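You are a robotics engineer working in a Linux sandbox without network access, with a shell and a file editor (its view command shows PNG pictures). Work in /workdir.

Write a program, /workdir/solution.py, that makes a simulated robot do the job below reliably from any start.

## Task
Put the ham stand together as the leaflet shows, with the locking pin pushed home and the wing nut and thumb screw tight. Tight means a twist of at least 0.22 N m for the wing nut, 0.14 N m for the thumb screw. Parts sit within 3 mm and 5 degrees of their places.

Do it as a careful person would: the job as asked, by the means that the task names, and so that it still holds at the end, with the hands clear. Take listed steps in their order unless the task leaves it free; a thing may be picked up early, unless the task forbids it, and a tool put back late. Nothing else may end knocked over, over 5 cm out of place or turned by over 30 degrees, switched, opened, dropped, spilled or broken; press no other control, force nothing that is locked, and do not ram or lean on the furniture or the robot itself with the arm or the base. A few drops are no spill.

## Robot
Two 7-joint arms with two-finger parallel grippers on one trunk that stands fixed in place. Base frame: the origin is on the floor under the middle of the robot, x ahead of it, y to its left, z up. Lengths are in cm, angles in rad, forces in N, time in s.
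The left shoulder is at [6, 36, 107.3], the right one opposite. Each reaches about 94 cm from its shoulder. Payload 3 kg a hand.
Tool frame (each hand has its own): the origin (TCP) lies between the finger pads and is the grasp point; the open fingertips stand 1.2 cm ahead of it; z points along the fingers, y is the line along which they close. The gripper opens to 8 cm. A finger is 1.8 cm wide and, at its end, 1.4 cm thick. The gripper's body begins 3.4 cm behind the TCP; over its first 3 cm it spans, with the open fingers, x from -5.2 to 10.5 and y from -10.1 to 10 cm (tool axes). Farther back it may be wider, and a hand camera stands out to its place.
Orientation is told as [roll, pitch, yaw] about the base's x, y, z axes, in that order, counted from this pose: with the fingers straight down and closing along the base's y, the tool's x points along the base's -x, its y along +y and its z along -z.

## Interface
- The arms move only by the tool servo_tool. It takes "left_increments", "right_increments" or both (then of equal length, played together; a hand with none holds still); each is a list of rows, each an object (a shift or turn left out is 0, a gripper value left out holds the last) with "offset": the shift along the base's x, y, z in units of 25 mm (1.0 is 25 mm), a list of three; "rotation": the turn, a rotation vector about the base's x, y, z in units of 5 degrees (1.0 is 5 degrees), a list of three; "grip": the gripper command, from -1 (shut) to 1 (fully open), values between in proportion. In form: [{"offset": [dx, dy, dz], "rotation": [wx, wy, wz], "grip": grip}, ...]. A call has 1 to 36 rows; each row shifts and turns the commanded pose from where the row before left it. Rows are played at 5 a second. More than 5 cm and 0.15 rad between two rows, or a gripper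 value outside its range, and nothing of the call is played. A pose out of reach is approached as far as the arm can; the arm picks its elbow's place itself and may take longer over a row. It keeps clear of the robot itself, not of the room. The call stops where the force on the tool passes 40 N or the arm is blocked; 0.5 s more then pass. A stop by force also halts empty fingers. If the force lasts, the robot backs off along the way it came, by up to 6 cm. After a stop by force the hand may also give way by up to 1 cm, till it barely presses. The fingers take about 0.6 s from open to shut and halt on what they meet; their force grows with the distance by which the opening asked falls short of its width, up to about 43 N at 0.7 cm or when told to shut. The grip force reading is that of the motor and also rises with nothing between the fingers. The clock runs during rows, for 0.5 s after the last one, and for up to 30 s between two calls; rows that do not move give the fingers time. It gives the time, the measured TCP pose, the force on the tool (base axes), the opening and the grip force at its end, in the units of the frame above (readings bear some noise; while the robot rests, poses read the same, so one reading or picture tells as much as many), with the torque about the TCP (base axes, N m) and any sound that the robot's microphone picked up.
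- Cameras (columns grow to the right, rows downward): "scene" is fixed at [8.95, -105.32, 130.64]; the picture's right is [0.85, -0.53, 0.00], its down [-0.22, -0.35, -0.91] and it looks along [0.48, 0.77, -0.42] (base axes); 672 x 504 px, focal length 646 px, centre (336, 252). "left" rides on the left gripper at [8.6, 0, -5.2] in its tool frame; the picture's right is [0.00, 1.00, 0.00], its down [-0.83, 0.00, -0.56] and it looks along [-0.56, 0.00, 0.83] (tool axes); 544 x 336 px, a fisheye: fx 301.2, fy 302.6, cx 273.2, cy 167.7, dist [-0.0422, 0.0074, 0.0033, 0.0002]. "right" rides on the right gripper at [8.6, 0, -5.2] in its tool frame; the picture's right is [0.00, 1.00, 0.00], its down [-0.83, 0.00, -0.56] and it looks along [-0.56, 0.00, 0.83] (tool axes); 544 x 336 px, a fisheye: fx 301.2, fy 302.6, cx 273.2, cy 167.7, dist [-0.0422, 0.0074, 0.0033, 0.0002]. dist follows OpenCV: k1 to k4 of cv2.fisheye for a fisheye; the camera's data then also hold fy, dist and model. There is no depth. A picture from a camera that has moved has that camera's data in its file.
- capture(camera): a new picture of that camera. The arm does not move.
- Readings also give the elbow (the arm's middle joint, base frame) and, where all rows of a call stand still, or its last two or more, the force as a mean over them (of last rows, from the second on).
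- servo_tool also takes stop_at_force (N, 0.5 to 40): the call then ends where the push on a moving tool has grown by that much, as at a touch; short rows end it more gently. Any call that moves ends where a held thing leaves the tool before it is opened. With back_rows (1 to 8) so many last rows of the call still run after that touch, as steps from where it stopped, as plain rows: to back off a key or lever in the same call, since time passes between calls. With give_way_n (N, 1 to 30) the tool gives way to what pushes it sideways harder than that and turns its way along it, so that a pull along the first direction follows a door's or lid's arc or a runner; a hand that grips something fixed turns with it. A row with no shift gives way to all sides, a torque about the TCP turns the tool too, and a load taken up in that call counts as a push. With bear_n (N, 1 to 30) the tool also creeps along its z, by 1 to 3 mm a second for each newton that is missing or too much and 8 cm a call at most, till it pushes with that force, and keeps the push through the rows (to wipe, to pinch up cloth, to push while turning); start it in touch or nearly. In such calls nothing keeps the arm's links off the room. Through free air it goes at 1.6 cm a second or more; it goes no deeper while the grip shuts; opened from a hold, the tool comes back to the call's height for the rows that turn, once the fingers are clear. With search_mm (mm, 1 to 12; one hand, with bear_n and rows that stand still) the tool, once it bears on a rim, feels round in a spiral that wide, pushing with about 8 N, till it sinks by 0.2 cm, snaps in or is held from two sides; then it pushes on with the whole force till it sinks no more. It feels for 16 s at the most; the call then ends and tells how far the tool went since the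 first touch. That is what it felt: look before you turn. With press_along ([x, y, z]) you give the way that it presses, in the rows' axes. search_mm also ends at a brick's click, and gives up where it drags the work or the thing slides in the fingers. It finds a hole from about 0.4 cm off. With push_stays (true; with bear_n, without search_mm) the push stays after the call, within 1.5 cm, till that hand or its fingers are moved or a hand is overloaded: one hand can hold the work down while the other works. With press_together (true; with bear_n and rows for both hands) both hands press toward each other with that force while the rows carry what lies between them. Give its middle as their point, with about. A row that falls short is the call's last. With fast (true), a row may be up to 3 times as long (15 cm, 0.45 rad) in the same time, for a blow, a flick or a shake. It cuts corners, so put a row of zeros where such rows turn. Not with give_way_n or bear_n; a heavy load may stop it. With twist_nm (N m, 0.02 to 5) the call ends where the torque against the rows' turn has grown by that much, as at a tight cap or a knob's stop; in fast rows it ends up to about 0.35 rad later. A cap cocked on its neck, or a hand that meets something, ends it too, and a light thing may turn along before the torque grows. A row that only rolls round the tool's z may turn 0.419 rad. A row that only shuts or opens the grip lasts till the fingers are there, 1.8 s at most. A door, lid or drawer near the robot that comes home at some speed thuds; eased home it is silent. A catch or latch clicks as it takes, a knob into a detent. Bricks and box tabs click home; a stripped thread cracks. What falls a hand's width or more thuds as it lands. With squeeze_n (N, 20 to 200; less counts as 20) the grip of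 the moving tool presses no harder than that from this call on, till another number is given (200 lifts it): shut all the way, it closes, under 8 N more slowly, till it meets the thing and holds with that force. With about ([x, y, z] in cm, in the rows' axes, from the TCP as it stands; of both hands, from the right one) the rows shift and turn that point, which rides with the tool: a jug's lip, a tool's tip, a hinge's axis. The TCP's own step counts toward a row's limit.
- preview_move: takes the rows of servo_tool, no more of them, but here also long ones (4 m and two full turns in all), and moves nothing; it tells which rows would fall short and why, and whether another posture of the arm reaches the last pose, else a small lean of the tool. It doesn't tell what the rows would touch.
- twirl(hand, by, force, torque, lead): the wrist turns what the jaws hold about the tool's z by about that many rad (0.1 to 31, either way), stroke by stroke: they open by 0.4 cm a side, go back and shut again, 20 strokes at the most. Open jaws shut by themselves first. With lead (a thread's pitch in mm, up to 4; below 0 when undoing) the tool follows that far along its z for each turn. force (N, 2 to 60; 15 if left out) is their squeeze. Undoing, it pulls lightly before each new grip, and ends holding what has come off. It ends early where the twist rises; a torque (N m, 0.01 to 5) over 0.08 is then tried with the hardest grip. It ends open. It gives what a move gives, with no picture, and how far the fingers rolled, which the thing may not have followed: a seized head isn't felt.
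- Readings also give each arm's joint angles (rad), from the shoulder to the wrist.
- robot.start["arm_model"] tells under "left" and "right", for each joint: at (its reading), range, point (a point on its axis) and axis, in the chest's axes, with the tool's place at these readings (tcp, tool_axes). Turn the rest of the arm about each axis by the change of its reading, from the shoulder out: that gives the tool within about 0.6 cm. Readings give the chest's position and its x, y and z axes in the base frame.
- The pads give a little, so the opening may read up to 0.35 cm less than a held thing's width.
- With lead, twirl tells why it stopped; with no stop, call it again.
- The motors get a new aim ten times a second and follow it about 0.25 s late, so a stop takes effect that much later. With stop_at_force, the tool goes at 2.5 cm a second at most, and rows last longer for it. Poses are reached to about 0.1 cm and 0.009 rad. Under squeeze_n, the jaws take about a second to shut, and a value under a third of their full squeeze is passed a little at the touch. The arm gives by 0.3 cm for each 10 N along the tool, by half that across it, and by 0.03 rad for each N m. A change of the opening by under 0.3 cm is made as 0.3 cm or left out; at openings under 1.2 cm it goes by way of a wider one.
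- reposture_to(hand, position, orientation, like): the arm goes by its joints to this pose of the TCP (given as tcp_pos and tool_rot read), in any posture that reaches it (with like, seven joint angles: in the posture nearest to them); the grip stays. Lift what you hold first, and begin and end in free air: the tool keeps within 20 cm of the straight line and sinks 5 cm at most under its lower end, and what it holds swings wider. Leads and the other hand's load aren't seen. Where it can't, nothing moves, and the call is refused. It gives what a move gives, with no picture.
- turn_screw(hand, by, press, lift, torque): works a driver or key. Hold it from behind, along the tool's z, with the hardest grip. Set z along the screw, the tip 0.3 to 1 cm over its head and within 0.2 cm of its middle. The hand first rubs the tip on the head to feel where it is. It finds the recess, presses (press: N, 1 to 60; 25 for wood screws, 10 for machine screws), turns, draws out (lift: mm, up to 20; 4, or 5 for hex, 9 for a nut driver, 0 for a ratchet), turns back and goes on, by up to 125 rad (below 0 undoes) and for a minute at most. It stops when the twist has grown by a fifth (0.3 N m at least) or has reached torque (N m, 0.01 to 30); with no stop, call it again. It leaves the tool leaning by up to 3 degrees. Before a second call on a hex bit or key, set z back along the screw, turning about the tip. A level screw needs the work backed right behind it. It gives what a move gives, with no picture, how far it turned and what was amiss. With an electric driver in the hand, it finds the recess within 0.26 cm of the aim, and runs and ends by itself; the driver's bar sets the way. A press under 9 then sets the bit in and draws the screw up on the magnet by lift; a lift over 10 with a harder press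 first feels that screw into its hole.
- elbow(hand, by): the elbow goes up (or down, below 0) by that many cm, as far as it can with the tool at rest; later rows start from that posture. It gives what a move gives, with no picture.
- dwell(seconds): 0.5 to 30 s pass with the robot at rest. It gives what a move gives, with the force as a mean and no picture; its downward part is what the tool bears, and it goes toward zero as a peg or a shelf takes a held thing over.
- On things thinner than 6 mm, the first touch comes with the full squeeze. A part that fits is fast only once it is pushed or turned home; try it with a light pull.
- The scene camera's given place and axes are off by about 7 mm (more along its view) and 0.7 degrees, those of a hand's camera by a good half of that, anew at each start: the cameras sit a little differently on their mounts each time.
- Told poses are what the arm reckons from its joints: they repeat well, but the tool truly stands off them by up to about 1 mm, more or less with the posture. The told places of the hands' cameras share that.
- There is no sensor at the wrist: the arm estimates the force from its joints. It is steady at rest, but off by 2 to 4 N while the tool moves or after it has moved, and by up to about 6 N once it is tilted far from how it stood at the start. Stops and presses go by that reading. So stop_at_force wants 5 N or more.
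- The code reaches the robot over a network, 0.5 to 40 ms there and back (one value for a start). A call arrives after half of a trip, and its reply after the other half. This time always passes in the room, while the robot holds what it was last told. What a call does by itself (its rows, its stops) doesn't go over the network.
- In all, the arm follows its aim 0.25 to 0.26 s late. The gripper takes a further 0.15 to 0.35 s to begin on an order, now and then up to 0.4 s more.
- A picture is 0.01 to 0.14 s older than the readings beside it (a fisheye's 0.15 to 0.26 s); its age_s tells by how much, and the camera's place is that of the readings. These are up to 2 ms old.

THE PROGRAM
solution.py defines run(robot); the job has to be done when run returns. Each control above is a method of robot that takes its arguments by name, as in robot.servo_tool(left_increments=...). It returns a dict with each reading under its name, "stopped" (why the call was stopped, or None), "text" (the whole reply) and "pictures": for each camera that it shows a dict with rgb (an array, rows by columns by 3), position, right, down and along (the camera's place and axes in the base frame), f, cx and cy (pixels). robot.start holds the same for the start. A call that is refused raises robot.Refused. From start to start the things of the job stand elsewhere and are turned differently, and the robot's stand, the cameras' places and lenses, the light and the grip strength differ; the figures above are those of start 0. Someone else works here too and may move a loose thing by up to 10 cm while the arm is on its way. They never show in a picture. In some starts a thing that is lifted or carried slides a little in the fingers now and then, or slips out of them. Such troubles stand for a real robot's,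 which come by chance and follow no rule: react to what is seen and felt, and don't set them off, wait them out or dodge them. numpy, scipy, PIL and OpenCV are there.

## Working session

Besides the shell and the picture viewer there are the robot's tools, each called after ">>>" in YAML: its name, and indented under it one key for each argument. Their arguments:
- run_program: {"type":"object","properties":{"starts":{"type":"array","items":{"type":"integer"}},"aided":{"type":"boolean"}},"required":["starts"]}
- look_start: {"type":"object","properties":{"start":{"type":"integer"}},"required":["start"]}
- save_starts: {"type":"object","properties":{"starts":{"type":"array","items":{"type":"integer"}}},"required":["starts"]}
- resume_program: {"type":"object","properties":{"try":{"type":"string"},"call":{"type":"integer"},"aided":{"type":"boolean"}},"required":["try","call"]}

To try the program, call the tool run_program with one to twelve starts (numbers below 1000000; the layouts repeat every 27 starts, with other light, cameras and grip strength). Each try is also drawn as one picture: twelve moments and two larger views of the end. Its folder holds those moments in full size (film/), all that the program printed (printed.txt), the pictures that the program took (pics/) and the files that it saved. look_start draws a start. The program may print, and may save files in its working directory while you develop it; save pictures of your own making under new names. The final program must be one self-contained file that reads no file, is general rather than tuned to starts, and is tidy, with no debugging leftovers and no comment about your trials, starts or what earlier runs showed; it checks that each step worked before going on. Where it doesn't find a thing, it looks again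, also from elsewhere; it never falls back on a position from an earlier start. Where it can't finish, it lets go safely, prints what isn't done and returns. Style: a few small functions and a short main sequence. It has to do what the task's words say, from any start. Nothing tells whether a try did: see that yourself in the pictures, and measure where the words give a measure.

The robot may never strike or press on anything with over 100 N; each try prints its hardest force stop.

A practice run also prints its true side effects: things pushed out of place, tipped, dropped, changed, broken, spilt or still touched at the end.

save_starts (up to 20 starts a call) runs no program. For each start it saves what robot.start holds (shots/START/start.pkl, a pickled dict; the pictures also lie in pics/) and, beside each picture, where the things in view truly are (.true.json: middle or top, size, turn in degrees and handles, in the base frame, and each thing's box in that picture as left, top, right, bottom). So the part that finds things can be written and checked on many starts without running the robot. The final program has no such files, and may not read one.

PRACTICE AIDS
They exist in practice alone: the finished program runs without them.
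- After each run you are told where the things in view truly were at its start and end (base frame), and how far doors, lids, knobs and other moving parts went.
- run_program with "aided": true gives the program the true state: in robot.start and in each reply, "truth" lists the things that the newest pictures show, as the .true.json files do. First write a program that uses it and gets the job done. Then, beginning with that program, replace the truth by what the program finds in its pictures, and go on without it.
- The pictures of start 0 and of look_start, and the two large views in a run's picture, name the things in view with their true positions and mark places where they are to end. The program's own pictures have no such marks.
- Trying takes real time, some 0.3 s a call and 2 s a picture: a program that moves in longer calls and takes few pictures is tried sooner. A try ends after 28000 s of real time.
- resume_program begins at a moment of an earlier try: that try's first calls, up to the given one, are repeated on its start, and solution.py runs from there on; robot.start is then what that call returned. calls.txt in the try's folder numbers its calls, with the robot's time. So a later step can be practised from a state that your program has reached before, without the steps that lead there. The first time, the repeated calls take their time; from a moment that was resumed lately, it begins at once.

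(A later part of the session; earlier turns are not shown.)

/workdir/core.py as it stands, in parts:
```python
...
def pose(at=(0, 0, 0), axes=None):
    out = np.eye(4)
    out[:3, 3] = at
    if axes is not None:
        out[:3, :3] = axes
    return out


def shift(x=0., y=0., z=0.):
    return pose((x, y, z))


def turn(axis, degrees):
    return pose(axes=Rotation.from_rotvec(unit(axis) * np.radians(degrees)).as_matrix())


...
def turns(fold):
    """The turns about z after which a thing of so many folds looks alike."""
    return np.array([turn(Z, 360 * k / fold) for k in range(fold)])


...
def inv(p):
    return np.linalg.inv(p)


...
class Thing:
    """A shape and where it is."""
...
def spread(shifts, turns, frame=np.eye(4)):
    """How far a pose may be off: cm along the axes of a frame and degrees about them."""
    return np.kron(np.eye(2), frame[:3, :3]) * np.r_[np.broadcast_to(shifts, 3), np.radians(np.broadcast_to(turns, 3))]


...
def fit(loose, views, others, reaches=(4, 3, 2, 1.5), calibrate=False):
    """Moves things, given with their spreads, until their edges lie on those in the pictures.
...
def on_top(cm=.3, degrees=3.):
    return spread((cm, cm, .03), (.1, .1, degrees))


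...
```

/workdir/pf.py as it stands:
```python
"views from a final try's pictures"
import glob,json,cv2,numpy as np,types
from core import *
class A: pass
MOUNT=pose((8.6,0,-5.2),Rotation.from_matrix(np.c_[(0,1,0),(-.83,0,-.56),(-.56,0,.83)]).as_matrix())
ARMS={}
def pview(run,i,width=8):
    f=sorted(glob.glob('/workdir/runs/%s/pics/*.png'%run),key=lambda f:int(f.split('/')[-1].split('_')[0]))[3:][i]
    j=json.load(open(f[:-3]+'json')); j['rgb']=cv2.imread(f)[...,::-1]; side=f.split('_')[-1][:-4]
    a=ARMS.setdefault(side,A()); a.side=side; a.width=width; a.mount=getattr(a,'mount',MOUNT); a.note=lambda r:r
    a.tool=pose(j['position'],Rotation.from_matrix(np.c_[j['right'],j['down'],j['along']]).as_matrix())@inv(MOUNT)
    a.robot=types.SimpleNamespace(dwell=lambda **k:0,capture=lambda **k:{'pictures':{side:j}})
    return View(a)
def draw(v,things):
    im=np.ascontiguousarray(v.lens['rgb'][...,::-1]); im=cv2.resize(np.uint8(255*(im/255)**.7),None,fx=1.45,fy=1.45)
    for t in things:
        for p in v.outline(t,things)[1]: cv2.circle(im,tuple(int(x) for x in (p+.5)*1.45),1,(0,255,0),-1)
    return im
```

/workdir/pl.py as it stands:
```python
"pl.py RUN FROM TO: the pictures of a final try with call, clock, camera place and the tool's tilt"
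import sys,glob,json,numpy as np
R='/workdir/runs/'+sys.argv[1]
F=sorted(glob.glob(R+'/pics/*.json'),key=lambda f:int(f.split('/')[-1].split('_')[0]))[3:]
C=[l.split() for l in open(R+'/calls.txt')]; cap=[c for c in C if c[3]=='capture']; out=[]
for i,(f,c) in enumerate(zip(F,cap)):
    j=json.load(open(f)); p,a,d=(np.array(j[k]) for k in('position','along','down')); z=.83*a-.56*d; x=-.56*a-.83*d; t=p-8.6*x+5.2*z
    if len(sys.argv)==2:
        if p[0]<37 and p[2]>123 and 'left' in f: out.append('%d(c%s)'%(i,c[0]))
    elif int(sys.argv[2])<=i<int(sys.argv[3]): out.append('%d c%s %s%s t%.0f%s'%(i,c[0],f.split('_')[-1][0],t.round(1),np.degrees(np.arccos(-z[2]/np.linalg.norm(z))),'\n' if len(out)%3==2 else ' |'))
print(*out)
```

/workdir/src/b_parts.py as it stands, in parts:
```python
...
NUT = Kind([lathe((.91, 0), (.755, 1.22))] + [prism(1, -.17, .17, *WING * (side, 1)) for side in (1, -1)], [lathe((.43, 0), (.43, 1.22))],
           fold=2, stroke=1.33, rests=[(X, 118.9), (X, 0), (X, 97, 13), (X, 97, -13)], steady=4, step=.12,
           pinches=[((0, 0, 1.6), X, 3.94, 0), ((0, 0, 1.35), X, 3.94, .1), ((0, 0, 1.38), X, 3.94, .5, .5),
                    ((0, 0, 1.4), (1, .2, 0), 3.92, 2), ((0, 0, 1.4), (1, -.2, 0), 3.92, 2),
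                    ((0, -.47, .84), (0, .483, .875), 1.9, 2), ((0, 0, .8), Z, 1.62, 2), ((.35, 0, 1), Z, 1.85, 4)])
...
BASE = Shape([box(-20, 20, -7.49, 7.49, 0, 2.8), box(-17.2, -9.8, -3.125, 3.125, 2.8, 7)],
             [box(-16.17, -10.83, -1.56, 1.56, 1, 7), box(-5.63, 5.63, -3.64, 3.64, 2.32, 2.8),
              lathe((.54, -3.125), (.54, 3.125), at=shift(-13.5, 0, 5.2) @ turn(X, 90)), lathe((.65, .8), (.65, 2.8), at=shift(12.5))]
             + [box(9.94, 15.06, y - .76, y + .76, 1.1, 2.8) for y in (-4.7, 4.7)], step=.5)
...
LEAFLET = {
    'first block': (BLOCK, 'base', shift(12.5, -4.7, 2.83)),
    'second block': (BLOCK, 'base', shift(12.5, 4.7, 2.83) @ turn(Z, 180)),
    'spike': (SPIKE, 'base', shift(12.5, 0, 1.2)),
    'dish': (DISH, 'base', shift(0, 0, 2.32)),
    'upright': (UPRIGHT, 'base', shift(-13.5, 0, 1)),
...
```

View /workdir/runs/059_start403/film.png

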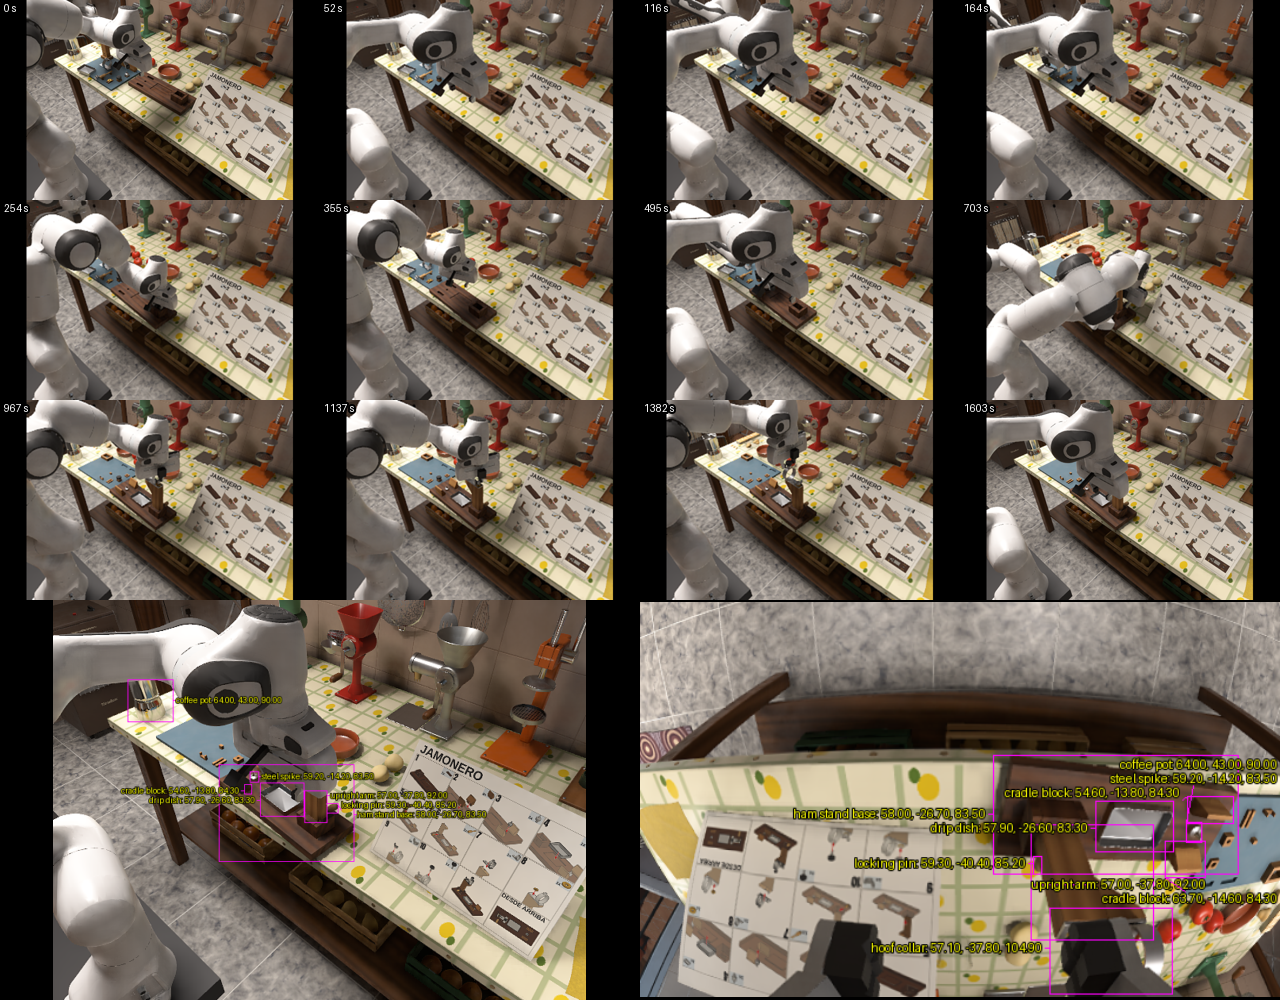

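```bash
cd /workdir; export OMP_NUM_THREADS=1; python - <<'E'
from pf import *
import warnings; warnings.simplefilter('ignore')
run='059_start403'; T={'base':Thing('base',BASE,shift(58.0,-26.7,80)@turn(Z,84.7))}
for n,(k,r,pl) in LEAFLET.items(): T[n]=Thing(n,k,T[r].pose@pl)
V=[pview(run,i) for i in range(99,109)]; things=list(T.values())
loose={t:spread(.1,1) if t.name in LEAFLET else on_top(.5,2) for t in things if t.shape is not NUT}
fit(loose,V,things,(14,10,7,5,3,2,1.5,1.5),calibrate=True)
nut=T['wing nut']; best=[]; p0=T['upright'].pose@inv(LEAFLET['upright'][2]); home=T[LEAFLET['wing nut'][1]].pose@LEAFLET['wing nut'][2]
for t in turns(24)[:12]:
    nut.pose=home@t; best.append((fit({nut:spread((.12,.12,.3),(1,1,6))},V,things)[0],nut.pose))
nut.pose=max(best,key=first_of)[1]
for n in ('collar','washer','wing nut','thumb screw'):
    t=T[n]; sc=fit({t:spread(.3,2)},V,things)[0]; print(n,round(sc,2),'off its place, cm:',(inv(T[LEAFLET[n][1]].pose@LEAFLET[n][2])@t.pose)[:3,3].round(2))
cv2.imwrite('/tmp/a.png',np.hstack([draw(v,[T[n] for n in('collar','washer','wing nut','thumb screw')]) for v in V[-2:]]))
E
python pl.py 059_start387 50 108
```

```text
collar 0.53 off its place, cm: [-0.01 -0.01  0.02]
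washer 0.41 off its place, cm: [ 0.04  0.02 -0.07]
wing nut 0.5 off its place, cm: [-0.03  0.01  0.08]
thumb screw 0.45 off its place, cm: [-0.02  0.07 -0.  ]
50 c254 r[ 69.6 -33.6  87.1] t30 | 51 c257 r[ 69.7 -28.1  96.2] t0 | 52 c262 l[ 80.1  28.6 103.3] t45
 53 c272 l[ 80.1  25.7 103.9] t45 | 54 c275 l[ 71.2 -13.1 107.2] t45 | 55 c278 l[ 71.  -13.  106.4] t45
 56 c287 l[ 71.3 -10.3 102.7] t45 | 57 c291 l[61.4  6.9 87.2] t30 | 58 c303 l[63.3  6.9 87. ] t30
 59 c307 r[ 64.9 -25.   98.7] t30 | 60 c309 l[ 59.6 -13.6  85.5] t30 | 61 c311 r[ 64.9 -25.   98.7] t30
 62 c314 l[ 60.5 -13.7  85.4] t30 | 63 c316 r[ 64.9 -25.   98.7] t30 | 64 c322 r[ 71.  -13.9 105.8] t0
 65 c348 r[ 71.1 -13.8 105.8] t0 | 66 c353 l[68.3 24.1 91.8] t15 | 67 c365 l[68.8 23.3 91.9] t15
 68 c368 l[62.  -4.7 91.9] t15 | 69 c371 l[62.  -4.7 89.3] t15 | 70 c377 l[61.1 -5.2 91.7] t14
 71 c382 r[60.9 -5.3 91.9] t15 | 72 c390 r[61.9 -4.7 92. ] t16 | 73 c393 r[ 70.7 -19.7 111.4] t15
 74 c396 r[ 70.8 -19.9 110.5] t14 | 75 c408 r[ 69.9 -19.9 111.3] t15 | 76 c412 r[61.3  1.1 86.2] t29
 77 c420 r[63.2  1.2 86.5] t29 | 78 c423 r[ 71.2 -13.4 105.4] t29 | 79 c426 r[ 71.1 -13.4 104.5] t29
 80 c439 r[ 71.2 -11.9 106.1] t28 | 81 c443 r[63.  12.4 86.9] t1 | 82 c453 r[63.  12.5 86.9] t0
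 83 c457 r[ 71.2 -13.8 106.3] t0 | 84 c460 r[ 71.1 -13.9 105.4] t1 | 85 c469 r[ 71.2 -14.2 108.2] t1
 86 c474 r[ 71.1 -13.9 107.4] t0 | 87 c539 r[ 71.  -13.8 107. ] t0 | 88 c544 l[ 70.1 -13.  106.4] t20
 89 c579 l[ 70.7 -12.6 106.8] t20 | 90 c584 r[ 70.7 -13.5 106.6] t10 | 91 c619 r[ 71.  -13.  107.1] t10
 92 c623 r[ 71.1 -13.9 106.6] t0 | 93 c668 r[ 71.  -13.8 107. ] t0 | 94 c672 r[ 70.9 -12.7 106.6] t16
 95 c707 r[ 71.4 -12.8 107.1] t16 | 96 c711 r[ 70.7 -13.3 106.6] t10 | 97 c746 r[ 71.  -13.1 107.1] t11
 98 c751 r[ 71.  -14.  106.7] t0 | 99 c766 r[ 71.1 -13.8 107. ] t0 | 100 c770 r[ 71.1 -13.7 106.8] t0
 101 c833 r[ 71.  -13.8 107. ] t0 | 102 c838 l[ 69.4 -12.8 106. ] t30 | 103 c873 l[ 69.9 -12.1 106.5] t30
 104 c877 l[ 70.2 -12.8 106.3] t20 | 105 c912 l[ 70.9 -12.5 106.7] t20 | 106 c1008 l[ 44.1  25.3 119.9] t0
 107 c1010 r[ 44.  -22.9 120.1] t0 |
```

View /tmp/a.png

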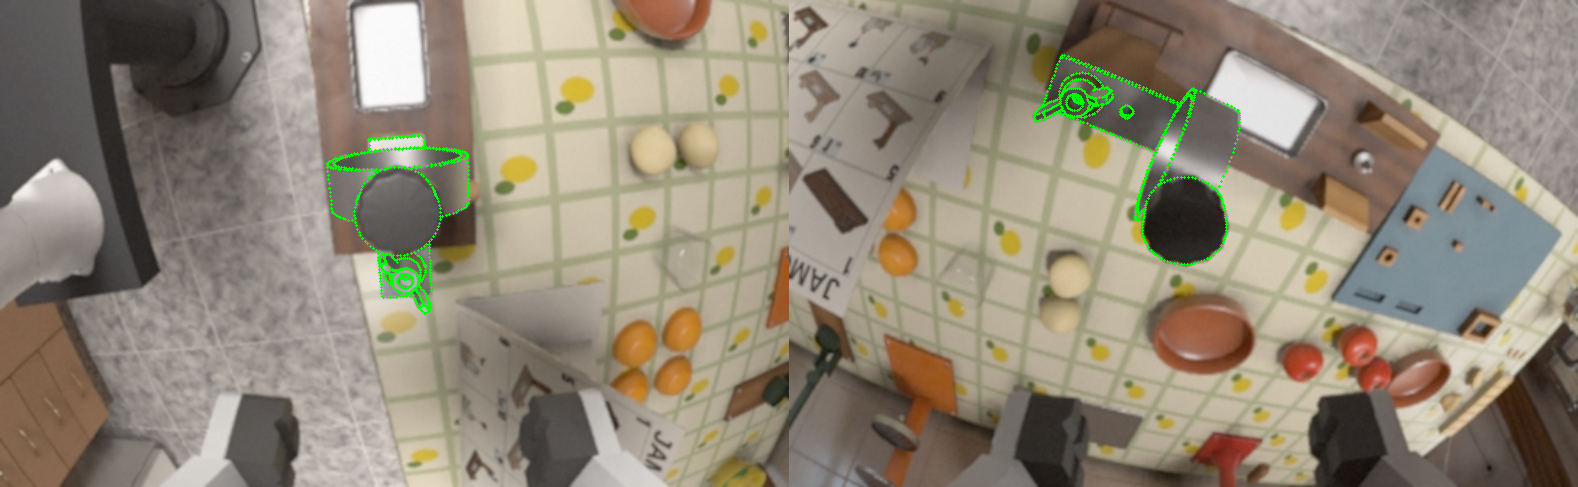

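```bash
cd /workdir; python pl.py 059_start387 108 127 | tail -4; sed -n 908,1008p runs/059_start387/calls.txt | awk '{printf "%s:%s%s ",$1,$2,($4=="servo_tool"?"":substr($4,1,3))}'; echo; grep -c elbow runs/059_start*/calls.txt | tr '\n' ' '; echo; grep -n -E "elbow|reposture" runs/059_start387/calls.txt | tr '\n' ';'; ls runs/059_start387/film
```

```text
 117 c1042 r[ 72.  -13.2 112.8] t0 | 118 c1046 r[68.1 -2.5 87.8] t1 | 119 c1058 r[68.1 -2.5 87.9] t1
 120 c1061 r[ 70.4 -19.8 114.1] t1 | 121 c1064 r[ 70.3 -19.8 113.2] t2 | 122 c1077 r[ 70.4 -20.  114.6] t2
 123 c1081 r[ 70.4 -19.7 113.8] t0 | 124 c1112 r[ 70.3 -19.9 113.5] t1 | 125 c1116 l[ 44.1  26.9 120. ] t0
 126 c1118 r[ 44.1 -21.2 120.1] t0 |
908:1702.2 909:1703.4 910:1704.9 911:1705.9dwe 912:1706.0cap 913:1716.0 914:1718.2 915:1718.9 916:1719.8 917:1720.5 918:1721.4 919:1722.2 920:1723.1 921:1723.8 922:1724.7 923:1725.5 924:1726.4 925:1727.1 926:1728.0 927:1728.8 928:1729.7 929:1730.4 930:1731.3 931:1732.0 932:1733.0 933:1733.7 934:1734.6 935:1735.4 936:1736.3 937:1737.0 938:1737.9 939:1738.7 940:1739.6 941:1740.3 942:1741.2 943:1741.9 944:1742.8 945:1743.6 946:1744.5 947:1745.2 948:1746.1 949:1746.9 950:1747.8 951:1748.5 952:1749.3 953:1750.2 954:1751.0 955:1751.9 956:1752.8 957:1753.8 958:1754.7 959:1755.8 960:1756.5 961:1757.4 962:1758.2 963:1759.1 964:1759.8 965:1760.7 966:1761.4 967:1762.4 968:1763.1 969:1764.0 970:1764.8 971:1765.7 972:1766.5 973:1767.4 974:1768.1 975:1769.1 976:1769.8 977:1770.8 978:1771.5 979:1772.4 980:1773.2 981:1774.1 982:1774.8 983:1775.8 984:1776.5 985:1777.4 986:1778.2 987:1779.1 988:1779.8 989:1780.8 990:1781.5 991:1782.4 992:1783.4 993:1784.3 994:1785.2 995:1786.4 996:1789.7 997:1790.7 998:1794.2 999:1796.9 1000:1801.3 1001:1804.6 1002:1812.5 1003:1817.1 1004:1822.8rep 1005:1826.2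 1006:1829.9 1007:1830.9dwe 1008:1830.9cap 
runs/059_start378/calls.txt:0 runs/059_start381/calls.txt:0 runs/059_start384/calls.txt:0 runs/059_start385/calls.txt:0 runs/059_start387/calls.txt:0 runs/059_start390/calls.txt:0 runs/059_start396/calls.txt:0 runs/059_start399/calls.txt:0 runs/059_start401/calls.txt:0 runs/059_start403/calls.txt:0 runs/059_start404/calls.txt:0 runs/059_start409/calls.txt:1 
1004:1004 1822.8 s reposture_to;1133:1133 2196.8 s reposture_to;00_0s.png
01_55s.png
02_134s.png
03_241s.png
04_373s.png
05_509s.png
06_779s.png
07_1070s.png
08_1324s.png
09_1550s.png
10_1910s.png
11_2247s.png
```

View /workdir/runs/059_start387/film.png

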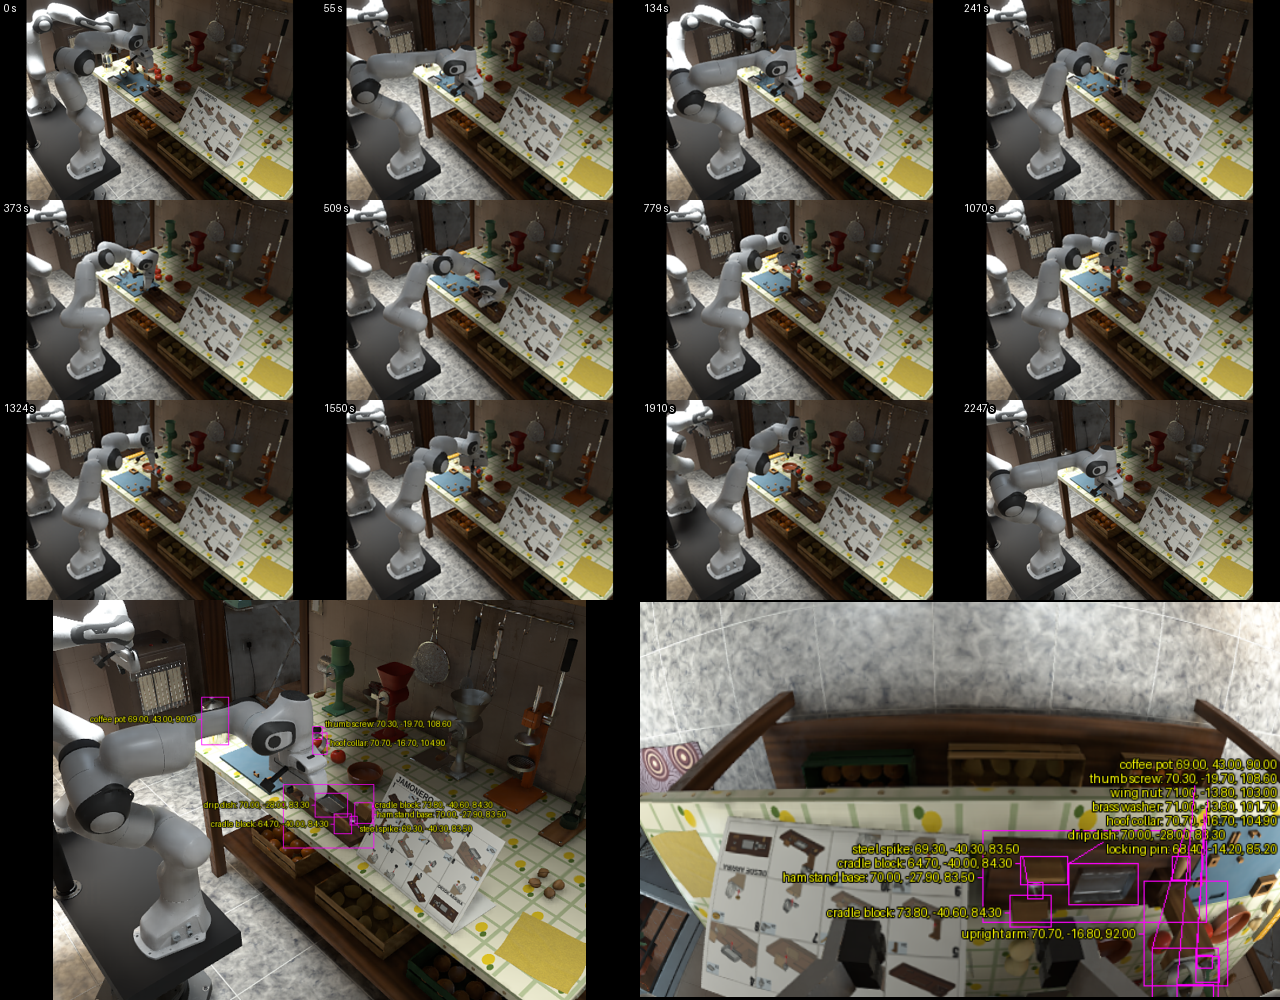

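```bash
cd /workdir && cmp solution.py keep/final_v6.py && echo same && wc solution.py && python -c "import ast;ast.parse(open('solution.py').read())" && grep -n "open(\|pickle\|truth\|imwrite\|np.load\|np.save" solution.py; grep -n "#" solution.py | grep -i "start\b\|trial\|tried\|run 0\|earlier\|debug" ; ls
```

```text
same
  1930  12982 101836 solution.py
__pycache__
build.py
c53.py
c59.py
cam.py
chk.py
core.py
dev.py
devv.py
dv.py
exp.py
fake.py
harness.py
keep
lay.py
leaning.pkl
mc.py
mc2.py
mc3.py
mfit.py
mfit2.py
off0.pkl
off1.pkl
p.py
p1.py
p2.py
p3.py
p4.py
p5.py
p6.py
p7.py
pf.py
pics
pl.py
pv.py
pw.py
q.py
runs
shots
smoke.py
sol_dev.py
sol_drag.py
sol_elbow.py
sol_peek.py
sol_pin.py
sol_stress.py
solution.py
src
start0
sub.py
t1.py
t10.py
t11.py
t12.py
t13.py
t14.py
t15.py
t2.py
t3.py
t4.py
t5.py
t6.py
t7.py
t8.py
t9.py
tab.py
th.py
tt.py
tv.py
v1.py
v2.py
v3.py
w1.py
why.py
why2.py
x1.py
x10.py
x11.py
x12.py
x13.py
x14.py
x15.py
x16.py
x17.py
x18.py
x19.py
x2.py
x20.py
x21.py
x22.py
x23.py
x24.py
x25.py
x26.py
x27.py
x28.py
x29.py
x3.py
x30.py
x31.py
x32.py
x33.py
x34.py
x35.py
x36.py
x37.py
x38.py
x39.py
x4.py
x40.py
x41.py
x42.py
x5.py
x6.py
x7.py
x8.py
x9.py
```

```bash
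cd /workdir && grep -n "^def \|^class \|^    def " solution.py | head -300
```

```text
20:def pose(at=(0, 0, 0), axes=None):
28:def shift(x=0., y=0., z=0.):
32:def turn(axis, degrees):
37:def turns(fold):
42:def unit(v):
46:def inv(p):
50:def carry(p, points):
56:def nudge(p, step):
61:def gap(a, b):
66:def apart(a, b):
72:def heading(p):
76:def flat(p, height):
83:def box(x0, x1, y0, y1, z0, z1):
87:def lathe(*profile, at=np.eye(4), n=24):
93:def prism(axis, lo, hi, *outline):
98:def skin(corners, step):
109:class Convex:
110:    def __init__(self, points):
114:    def depth(self, points):
118:    def span(self, points, rays):
125:    def edges(self, step):
138:class Solid:
141:    def __init__(self, bodies, hollows=()):
148:    def depth(self, points):
152:    def hides(self, points, eye):
165:class Shape(Solid):
169:    def __init__(self, bodies, hollows=(), step=.3):
179:    def outline(self, eye):
199:def fingers(width):
203:def hand_points(width):
213:class Kind(Shape):
222:    def __init__(self, bodies, hollows=(), fold=1, stroke=0., pinches=(), rests=((X, 0),), steady=1, step=.2, plain=False):
233:    def grasps_at(self, at, across, width, cost, aside=0.):
245:    def lowered(self, axis, tilt, spin=0):
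250:    def headings(self, rests, degrees):
265:def tray(x, y, r, z):
347:class Trouble(Exception):
351:class NoWay(Trouble):
355:class Thing:
358:    def __init__(self, name, shape, at):
362:    def middle(self):
365:    def nudge(self, step):
371:def clearance(points, things, radii=0., far=3.):
386:def clearances(poses, points, things, far=3.):
391:class Chain:
395:    def __init__(self, start, side):
402:    def forward(self, q):
413:    def seed(self, tools):
426:    def solve(self, tools, q=None, pull=.1, rounds=16, spare=0.):
445:    def balls(self, q):
453:def read_pose(reply, side):
457:def row_for(a, b):
462:def jaws(width):
466:class Arm:
469:    def __init__(self, robot, side):
477:    def note(self, reply):
491:    def play(self, rows, **options):
494:    def follow(self, poses, **options):
503:    def move(self, to, step=2., **options):
507:    def settle(self, to):
514:    def bear(self, way, newtons, rows=8, **options):
518:    def twist(self, count):
522:    def roll(self, degrees, before=(), after=(), **options):
527:    def wrist_room(self):
531:    def grip(self, width, **options):
538:    def body(self, tool=None):
546:    def room(self, q, things, tools=None, width=None):
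554:    def sags(self, poses, things):
562:    def raise_elbow(self):
565:    def route(self, to, end, things):
604:    def travel(self, to, things):
627:def between(poses, step):
645:class View:
648:    def __init__(self, arm):
658:    def camera(self):
661:    def project(self, x, y, z):
671:    def pixels(self, points):
674:    def covers(self, points, margin):
678:    def sees(self, points, others):
690:    def outline(self, thing, others=None):
700:    def offsets(self, pixels, normals, reach):
714:    def discount(self, things):
728:    def edge_maps(self, reach):
744:    def matches(self, thing, steps, blur, count, others=None):
760:def merits(thing, steps, views, *options):
766:def search(shape, poses, spots, step, views, count):
783:def mismatch(shape, a, b):
789:def spread(shifts, turns, frame=np.eye(4)):
794:def rough_fit(thing, loose, views, others):
804:def fit(loose, views, others, reaches=(4, 3, 2, 1.5), calibrate=False):
859:def tool_costs(arm, tools, widths, way, things, backs=BACK):
885:def visit(arm, kind, stop, grasps, things):
901:def righted(grasp):
906:def plan(arms, kind, source, target, waysides, things, hands):
910:    def costs(arm, stop, which):
917:    def carry_by(arm, a, b):
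925:    def leg(a, b):
946:def waysides(kind, tops, things):
967:def on_top(cm=.3, degrees=3.):
971:def in_place(thing):
976:def in_hand(arm, loose=1.):
981:class Bench:
984:    def __init__(self, robot):
989:    def to_do(self):
992:    def other(self, arm):
995:    def fences(self, part=None):
1008:    def obstacles(self, arm=None, part=None):
1013:    def travel(self, arm, to):
1016:    def approach(self, arm, to, **options):
1025:    def park(self, arm):
1035:    def park_both(self):
1041:    def measure(self, loose, views, least=UNSEEN + .02):
1057:    def look(self, arm, point, distance, unlike=(), side=Z):
1085:    def check(self, arm, thing, loose):
1093:    def looks(self, point, distances, arm=None):
1101:def place_of(bench, part):
1106:def like_place(bench, part):
1111:def offset(bench, part):
1119:def seated(bench, part, out=0.):
1128:def grid(centre, reach, step):
1134:def resting_spots(bench, centre, reach, step):
1147:def guesses(bench, thing, poses, spots, step, views):
1161:def calibrate(bench, views):
1167:def find_tops(bench, old):
1197:def confirm(bench, part, poses, views):
1205:def scrutinize(bench, part, at, step):
1223:def locate(bench, part, views, last):
1245:def inspect(bench, arm, part, out=0., pushed=.08):
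1260:def review(bench, views):
1273:def take_stock(bench, doubted):
1303:def opening(tool, width, things):
1305:    def tightness(wide):
1312:def level(part):
1320:def seize(bench, arm, part, grasp):
1342:def take(bench, leg, part):
1355:def refit_held(bench, arm, views):
1365:def pick(bench, leg, part):
1371:def withdraw(bench, arm, part):
1379:def align(bench, arm, receiver, place, way):
1398:def hover(bench, arm, stop, receiver, over):
1410:def lower(arm, goal, over):
1412:    def height():
1428:def put_down(bench, arm, stop):
1443:def stops_for(bench, part):
1451:def move_aside(bench, part, suits):
1463:def make_room(bench, part, target, leg_for, limit):
1465:    def suits(ghost):
1477:def grasp_cost(bench, part):
1483:def strokes(bench, part):
1508:def promise(bench, part, way):
1520:def dislodge(bench, part):
1525:    def merit(stroke):
1546:def fetch(bench, part, target, hands):
1548:    def leg_for(things):
1582:def target_of(bench, part):
1588:def offer(bench, part, hands=None):
1595:def stand_in(bench, part):
1605:def base_path(bench):
1617:def slide_base(bench, path):
1622:    def key(lag=0.):
1657:def cornered(bench, part):
1664:def shove_board(bench):
1679:def push_home(bench, arm, pin, firmly):
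1697:def brace(bench, arm, keep_out):
1718:def lock(bench, pin):
1743:def leave_on_thread(bench, arm, part, out):
1755:def turning_room(bench, part, reach, leans, counts):
1769:def straddle(bench, arm, part, first, width):
1771:    def tool():
1783:def wring(arm, torque):
1792:def run_down(bench, nut):
1806:def tighten(bench, nut):
1827:def spin_on(bench, nut):
1840:def drive_in(bench, screw):
1842:    def twirl():
1868:def shed(bench, arm):
1884:def let_go(bench):
1897:def install(bench, name):
1904:def work(bench, doubted):
1917:def run(robot):
```

```bash
cd /workdir && sed -n 1,19p solution.py && sed -n 453,643p solution.py
```

```text
"""Puts the ham stand together as its leaflet shows.  Lengths in cm; a pose is a 4 x 4 matrix."""
import collections
import contextlib
import functools
import itertools
import operator

import cv2
import numpy as np
from scipy.sparse.csgraph import dijkstra
from scipy.spatial import ConvexHull
from scipy.spatial.transform import Rotation

X, Y, Z = np.eye(3)
first_of = operator.itemgetter(0)


# ---------------------------------------------------------------- poses

def read_pose(reply, side):
    return pose(reply[side + '_tcp_pos'], Rotation.from_euler('xyz', reply[side + '_tool_rot']).as_matrix()) @ turn(Y, 180)


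def row_for(a, b):
    step = gap(a, b)
    return dict(offset=list(step[:3] / 2.5), rotation=list(np.degrees(step[3:]) / 5))


def jaws(width):
    return dict(grip=float(np.clip(width / 4 - 1, -1, 1)))


class Arm:
    """One arm: its latest readings, what it holds, and its moves."""

    def __init__(self, robot, side):
        self.robot, self.side, self.chain = robot, side, Chain(robot.start, side)
        self.aim = self.held = self.hold = self.leg = None
        self.shunned = []
        self.note(robot.start)
        lens = robot.start['pictures'][side]
        self.mount = inv(self.tool) @ pose(lens['position'], Rotation.from_matrix(np.c_[lens['right'], lens['down'], lens['along']]).as_matrix())

    def note(self, reply):
        side = self.side
        self.tool, self.width = read_pose(reply, side), reply[side + '_grip_width']
        self.joints = np.array(reply[side + '_joint angles'])
        self.swung = abs(self.joints[2])
        if self.swung > np.pi / 2:      # the same posture, told with the upper arm not rolled over
            self.joints[:3] = self.joints[:3] * (1, -1, 1) - np.pi * np.sign(self.joints[:3]) * (1, 0, 1)
        if self.held:
            self.held.pose = self.tool @ self.hold
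            if self.width < self.leg.grasp.width - .55:
                name, self.held = self.held.name, None
                raise Trouble('the %s has slipped out' % name)
        return reply

    def play(self, rows, **options):
        return self.note(self.robot.servo_tool(**{self.side + '_increments': rows}, **options))

    def follow(self, poses, **options):
        """Takes the tool through poses that lie a row apart.  Tells why it was stopped, if it was."""
        for first in range(0, len(poses), 36):
            piece = list(poses[first:first + 36])
            rows = [row_for(a, b) for a, b in zip([self.tool if first == 0 else poses[first - 1]] + piece, piece)]
            stopped = self.play(rows, **options)['stopped']
            if stopped:
                return stopped

    def move(self, to, step=2., **options):
        """A straight move."""
        return self.follow(between([self.tool, to], step), **options)

    def settle(self, to):
        """Goes to a pose near by as exactly as the joints' steps allow."""
        for _ in range(5):
            self.move(to, step=.4)
            if apart(self.tool, to)[0] < .045:
                break

    def bear(self, way, newtons, rows=8, **options):
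        """Creeps on till the hand pushes with a force."""
        return self.play([{}] * rows, bear_n=newtons, press_along=list(way), **options)

    def twist(self, count):
        """The torque about the upright, as a mean of some readings at rest."""
        return np.mean([self.robot.dwell(seconds=.5)[self.side + '_wrist_torque'][2] for _ in range(count)])

    def roll(self, degrees, before=(), after=(), **options):
        """Turns the tool clockwise about the upright."""
        count = int(abs(degrees) / 8) + 1
        return self.play([*before, *[row_for(np.eye(4), turn(Z, -degrees / count))] * count, *after], **options)['stopped']

    def wrist_room(self):
        """How many degrees the tool can still roll about its own z: back and on."""
        return sorted(np.degrees(self.chain.mirror * (limit[6] - self.joints[6])) for limit in (self.chain.low, self.chain.high))

    def grip(self, width, **options):
        """Sets the jaws; should the fingertips jam on something, a little higher up."""
        for _ in range(3):
            if not self.play([jaws(width), {}], **options)['stopped']:
                return
            self.move(shift(z=.2) @ self.tool)

    def body(self, tool=None):
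        """This arm as a thing in the other one's way: as it stands, or as it would at a tool pose, with some margin."""
        tool, q, margin = (self.tool, self.joints[None], 0) if tool is None else (tool, self.chain.solve(tool[None])[0], 1)
        balls = carry(inv(tool), self.chain.balls(q)[0])
        cube = lathe((.5, -1), (1.05, -.45), (1.05, .45), (.5, 1), n=8)
        bodies = HAND + [carry(finger, body) for finger in fingers(self.width) for body in FINGER]
        return Thing(self.side + ' arm', Solid(bodies + [at + r * cube for at, r in zip(balls, self.chain.RADII + margin)]), tool)

    def room(self, q, things, tools=None, width=None):
        """The clearance of the arm, and of what it holds, in each of these postures."""
        points = hand_points(self.width if width is None else width)
        if self.held:
            points = np.vstack([points, carry(self.hold, self.held.shape.skin)])
        tools = self.chain.forward(q)[0] if tools is None else tools
        return np.minimum(clearances(tools, points, things), clearance(self.chain.balls(q), things, self.chain.RADII))

    def sags(self, poses, things):
        """At which poses of a way the elbow, left to itself, would have swung out and brought the forearm too near something."""
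        q = [self.joints]
        for at in poses:
            q.append(self.chain.solve(at[None], q[-1], pull=0, rounds=3)[0][0])
        q = np.array(q[1:])
        return np.flatnonzero((abs(q[:, 2]) > .45) & (clearance(self.chain.balls(q)[:, 3:], things, self.chain.RADII[3:]) < .3))

    def raise_elbow(self):
        self.note(self.robot.elbow(hand=self.side, by=20))

    def route(self, to, end, things):
        """The shortest clear chain of straight joint moves to a posture, by way of postures round both ends and high between them."""
        scattered = np.random.default_rng(0).normal((-.5, 0, 1), 1, (60, 3)) * np.linspace(1.5, 9, 60)[:, None]
        offsets = np.vstack([np.outer((3, 6, 10, 15, 22, 30), Z), scattered])
        middle = (self.joints + end) / 2
        high = shift(-8, 0, 20) @ self.chain.forward(middle[None])[0][0]
        nodes = np.vstack([self.chain.solve(np.array([shift(*offset) @ at for offset in offsets[::k]]), q)[0]
                           for at, q, k in ((self.tool, self.joints, 1), (to, end, 1), (high, middle, 3))])
        nodes = np.vstack([self.joints, end, nodes[self.room(nodes, things) > MARGIN]])
        rooms = self.room(nodes, things)
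        rooms[:2] -= .1 + abs(rooms[:2]) / 2
        lengths = np.linalg.norm((nodes[:, None] - nodes) * (1, 1, .7, .7, .4, .4, .2), axis=2) + .1
        if self.held:       # should it slip, it must not fall far nor off the table
            x, _, z = self.chain.forward(nodes)[0][:, :3, 3].T
            risk = (z - z[:2].min()).clip(0) / 8 + (x[:2].min() + 2 - x).clip(0) / 2
            lengths *= 1 + risk[:, None] + risk

        @functools.cache
        def clear(a, b):
            way = abs(nodes[b] - nodes[a]).max()
            share = np.linspace(0, 1, int(way / .03) + 3)
            needed = np.minimum(np.minimum(rooms[a] + 3 * way * share, rooms[b] + 3 * way * (1 - share)), MARGIN - .1)
            q = nodes[a] + share[:, None] * (nodes[b] - nodes[a])
            return all((self.room(q[k::3], things) >= needed[k::3]).all() for k in (1, 0, 2))

        for _ in range(600):
            before, path = dijkstra(lengths, indices=0, return_predecessors=True)[1], [1]
            if before[1] < 0:
                break
            while path[0]:
                path.insert(0, before[path[0]])
            edges = sorted(zip(path, path[1:]), key=lambda edge: rooms[list(edge)].min())
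            blocked = next((edge for edge in edges if not clear(*edge)), None)
            if not blocked:
                return nodes[path]
            lengths[blocked] = 0
            lengths[:, [node for node in blocked if node > 1]] *= 1.1
        raise NoWay('the %s arm finds no free way' % self.side)

    def travel(self, to, things):
        """Goes to a pose round whatever is in the way."""
        for _ in range(3):
            (end,), (strain,) = self.chain.solve(to[None], self.chain.solve((to @ shift(z=BACK))[None])[0], pull=0, spare=.09)
            if np.isinf(strain):
                raise NoWay('the %s arm cannot reach' % self.side)
            corners, poses = self.route(to, end, things), [self.tool]
            for a, b in zip(corners, corners[1:]):
                tools = self.chain.forward(np.linspace(a, b, 30))[0]
                errors = np.linspace(gap(tools[0], poses[-1]), gap(tools[-1], to) * (b == end).all(), 30)
                poses += between([nudge(*pair) for pair in zip(tools, errors)], 3.)
            for count, piece in enumerate(np.split(poses[1:], (self.sags(poses[1:], things)[:1] - 6).clip(0))):
                if count:
                    self.raise_elbow()
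                stopped = self.follow(piece)
                if stopped:
                    raise Trouble(stopped)
            distance, angle = apart(self.tool, to)
            if distance < .4 and angle < 2:
                return
        raise NoWay('the %s arm falls short' % self.side)


def between(poses, step):
    """Poses along a path, at most step cm and 7 degrees apart and closer at its ends; the first is left out."""
    steps = np.array([gap(a, b) for a, b in zip(poses, poses[1:])])
    along = np.r_[0, np.cumsum(np.maximum(np.linalg.norm(steps[:, :3], axis=1) / step, np.linalg.norm(steps[:, 3:], axis=1) / .12) + 1e-6)]
    for count in itertools.count(max(1, int(along[-1]))):
        pace = np.minimum(np.minimum(np.arange(count) + 1, count - np.arange(count)) * .6 / step, 1)
        if pace.sum() >= along[-1]:
            break
    places = np.interp(np.cumsum(pace) / pace.sum() * along[-1], along, np.arange(len(poses)))
    return [nudge(poses[k], steps[k] * (place - k)) for place in places for k in [min(int(place), len(steps) - 1)]]


# ---------------------------------------------------------------- seeing

FAINT, UNSEEN, SEEN, SURE = .22, .26, .32, .42
DICE = np.random.default_rng(0).normal(size=(1500, 6)) * np.linspace(0, 1, 1500)[:, None] ** .15
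```

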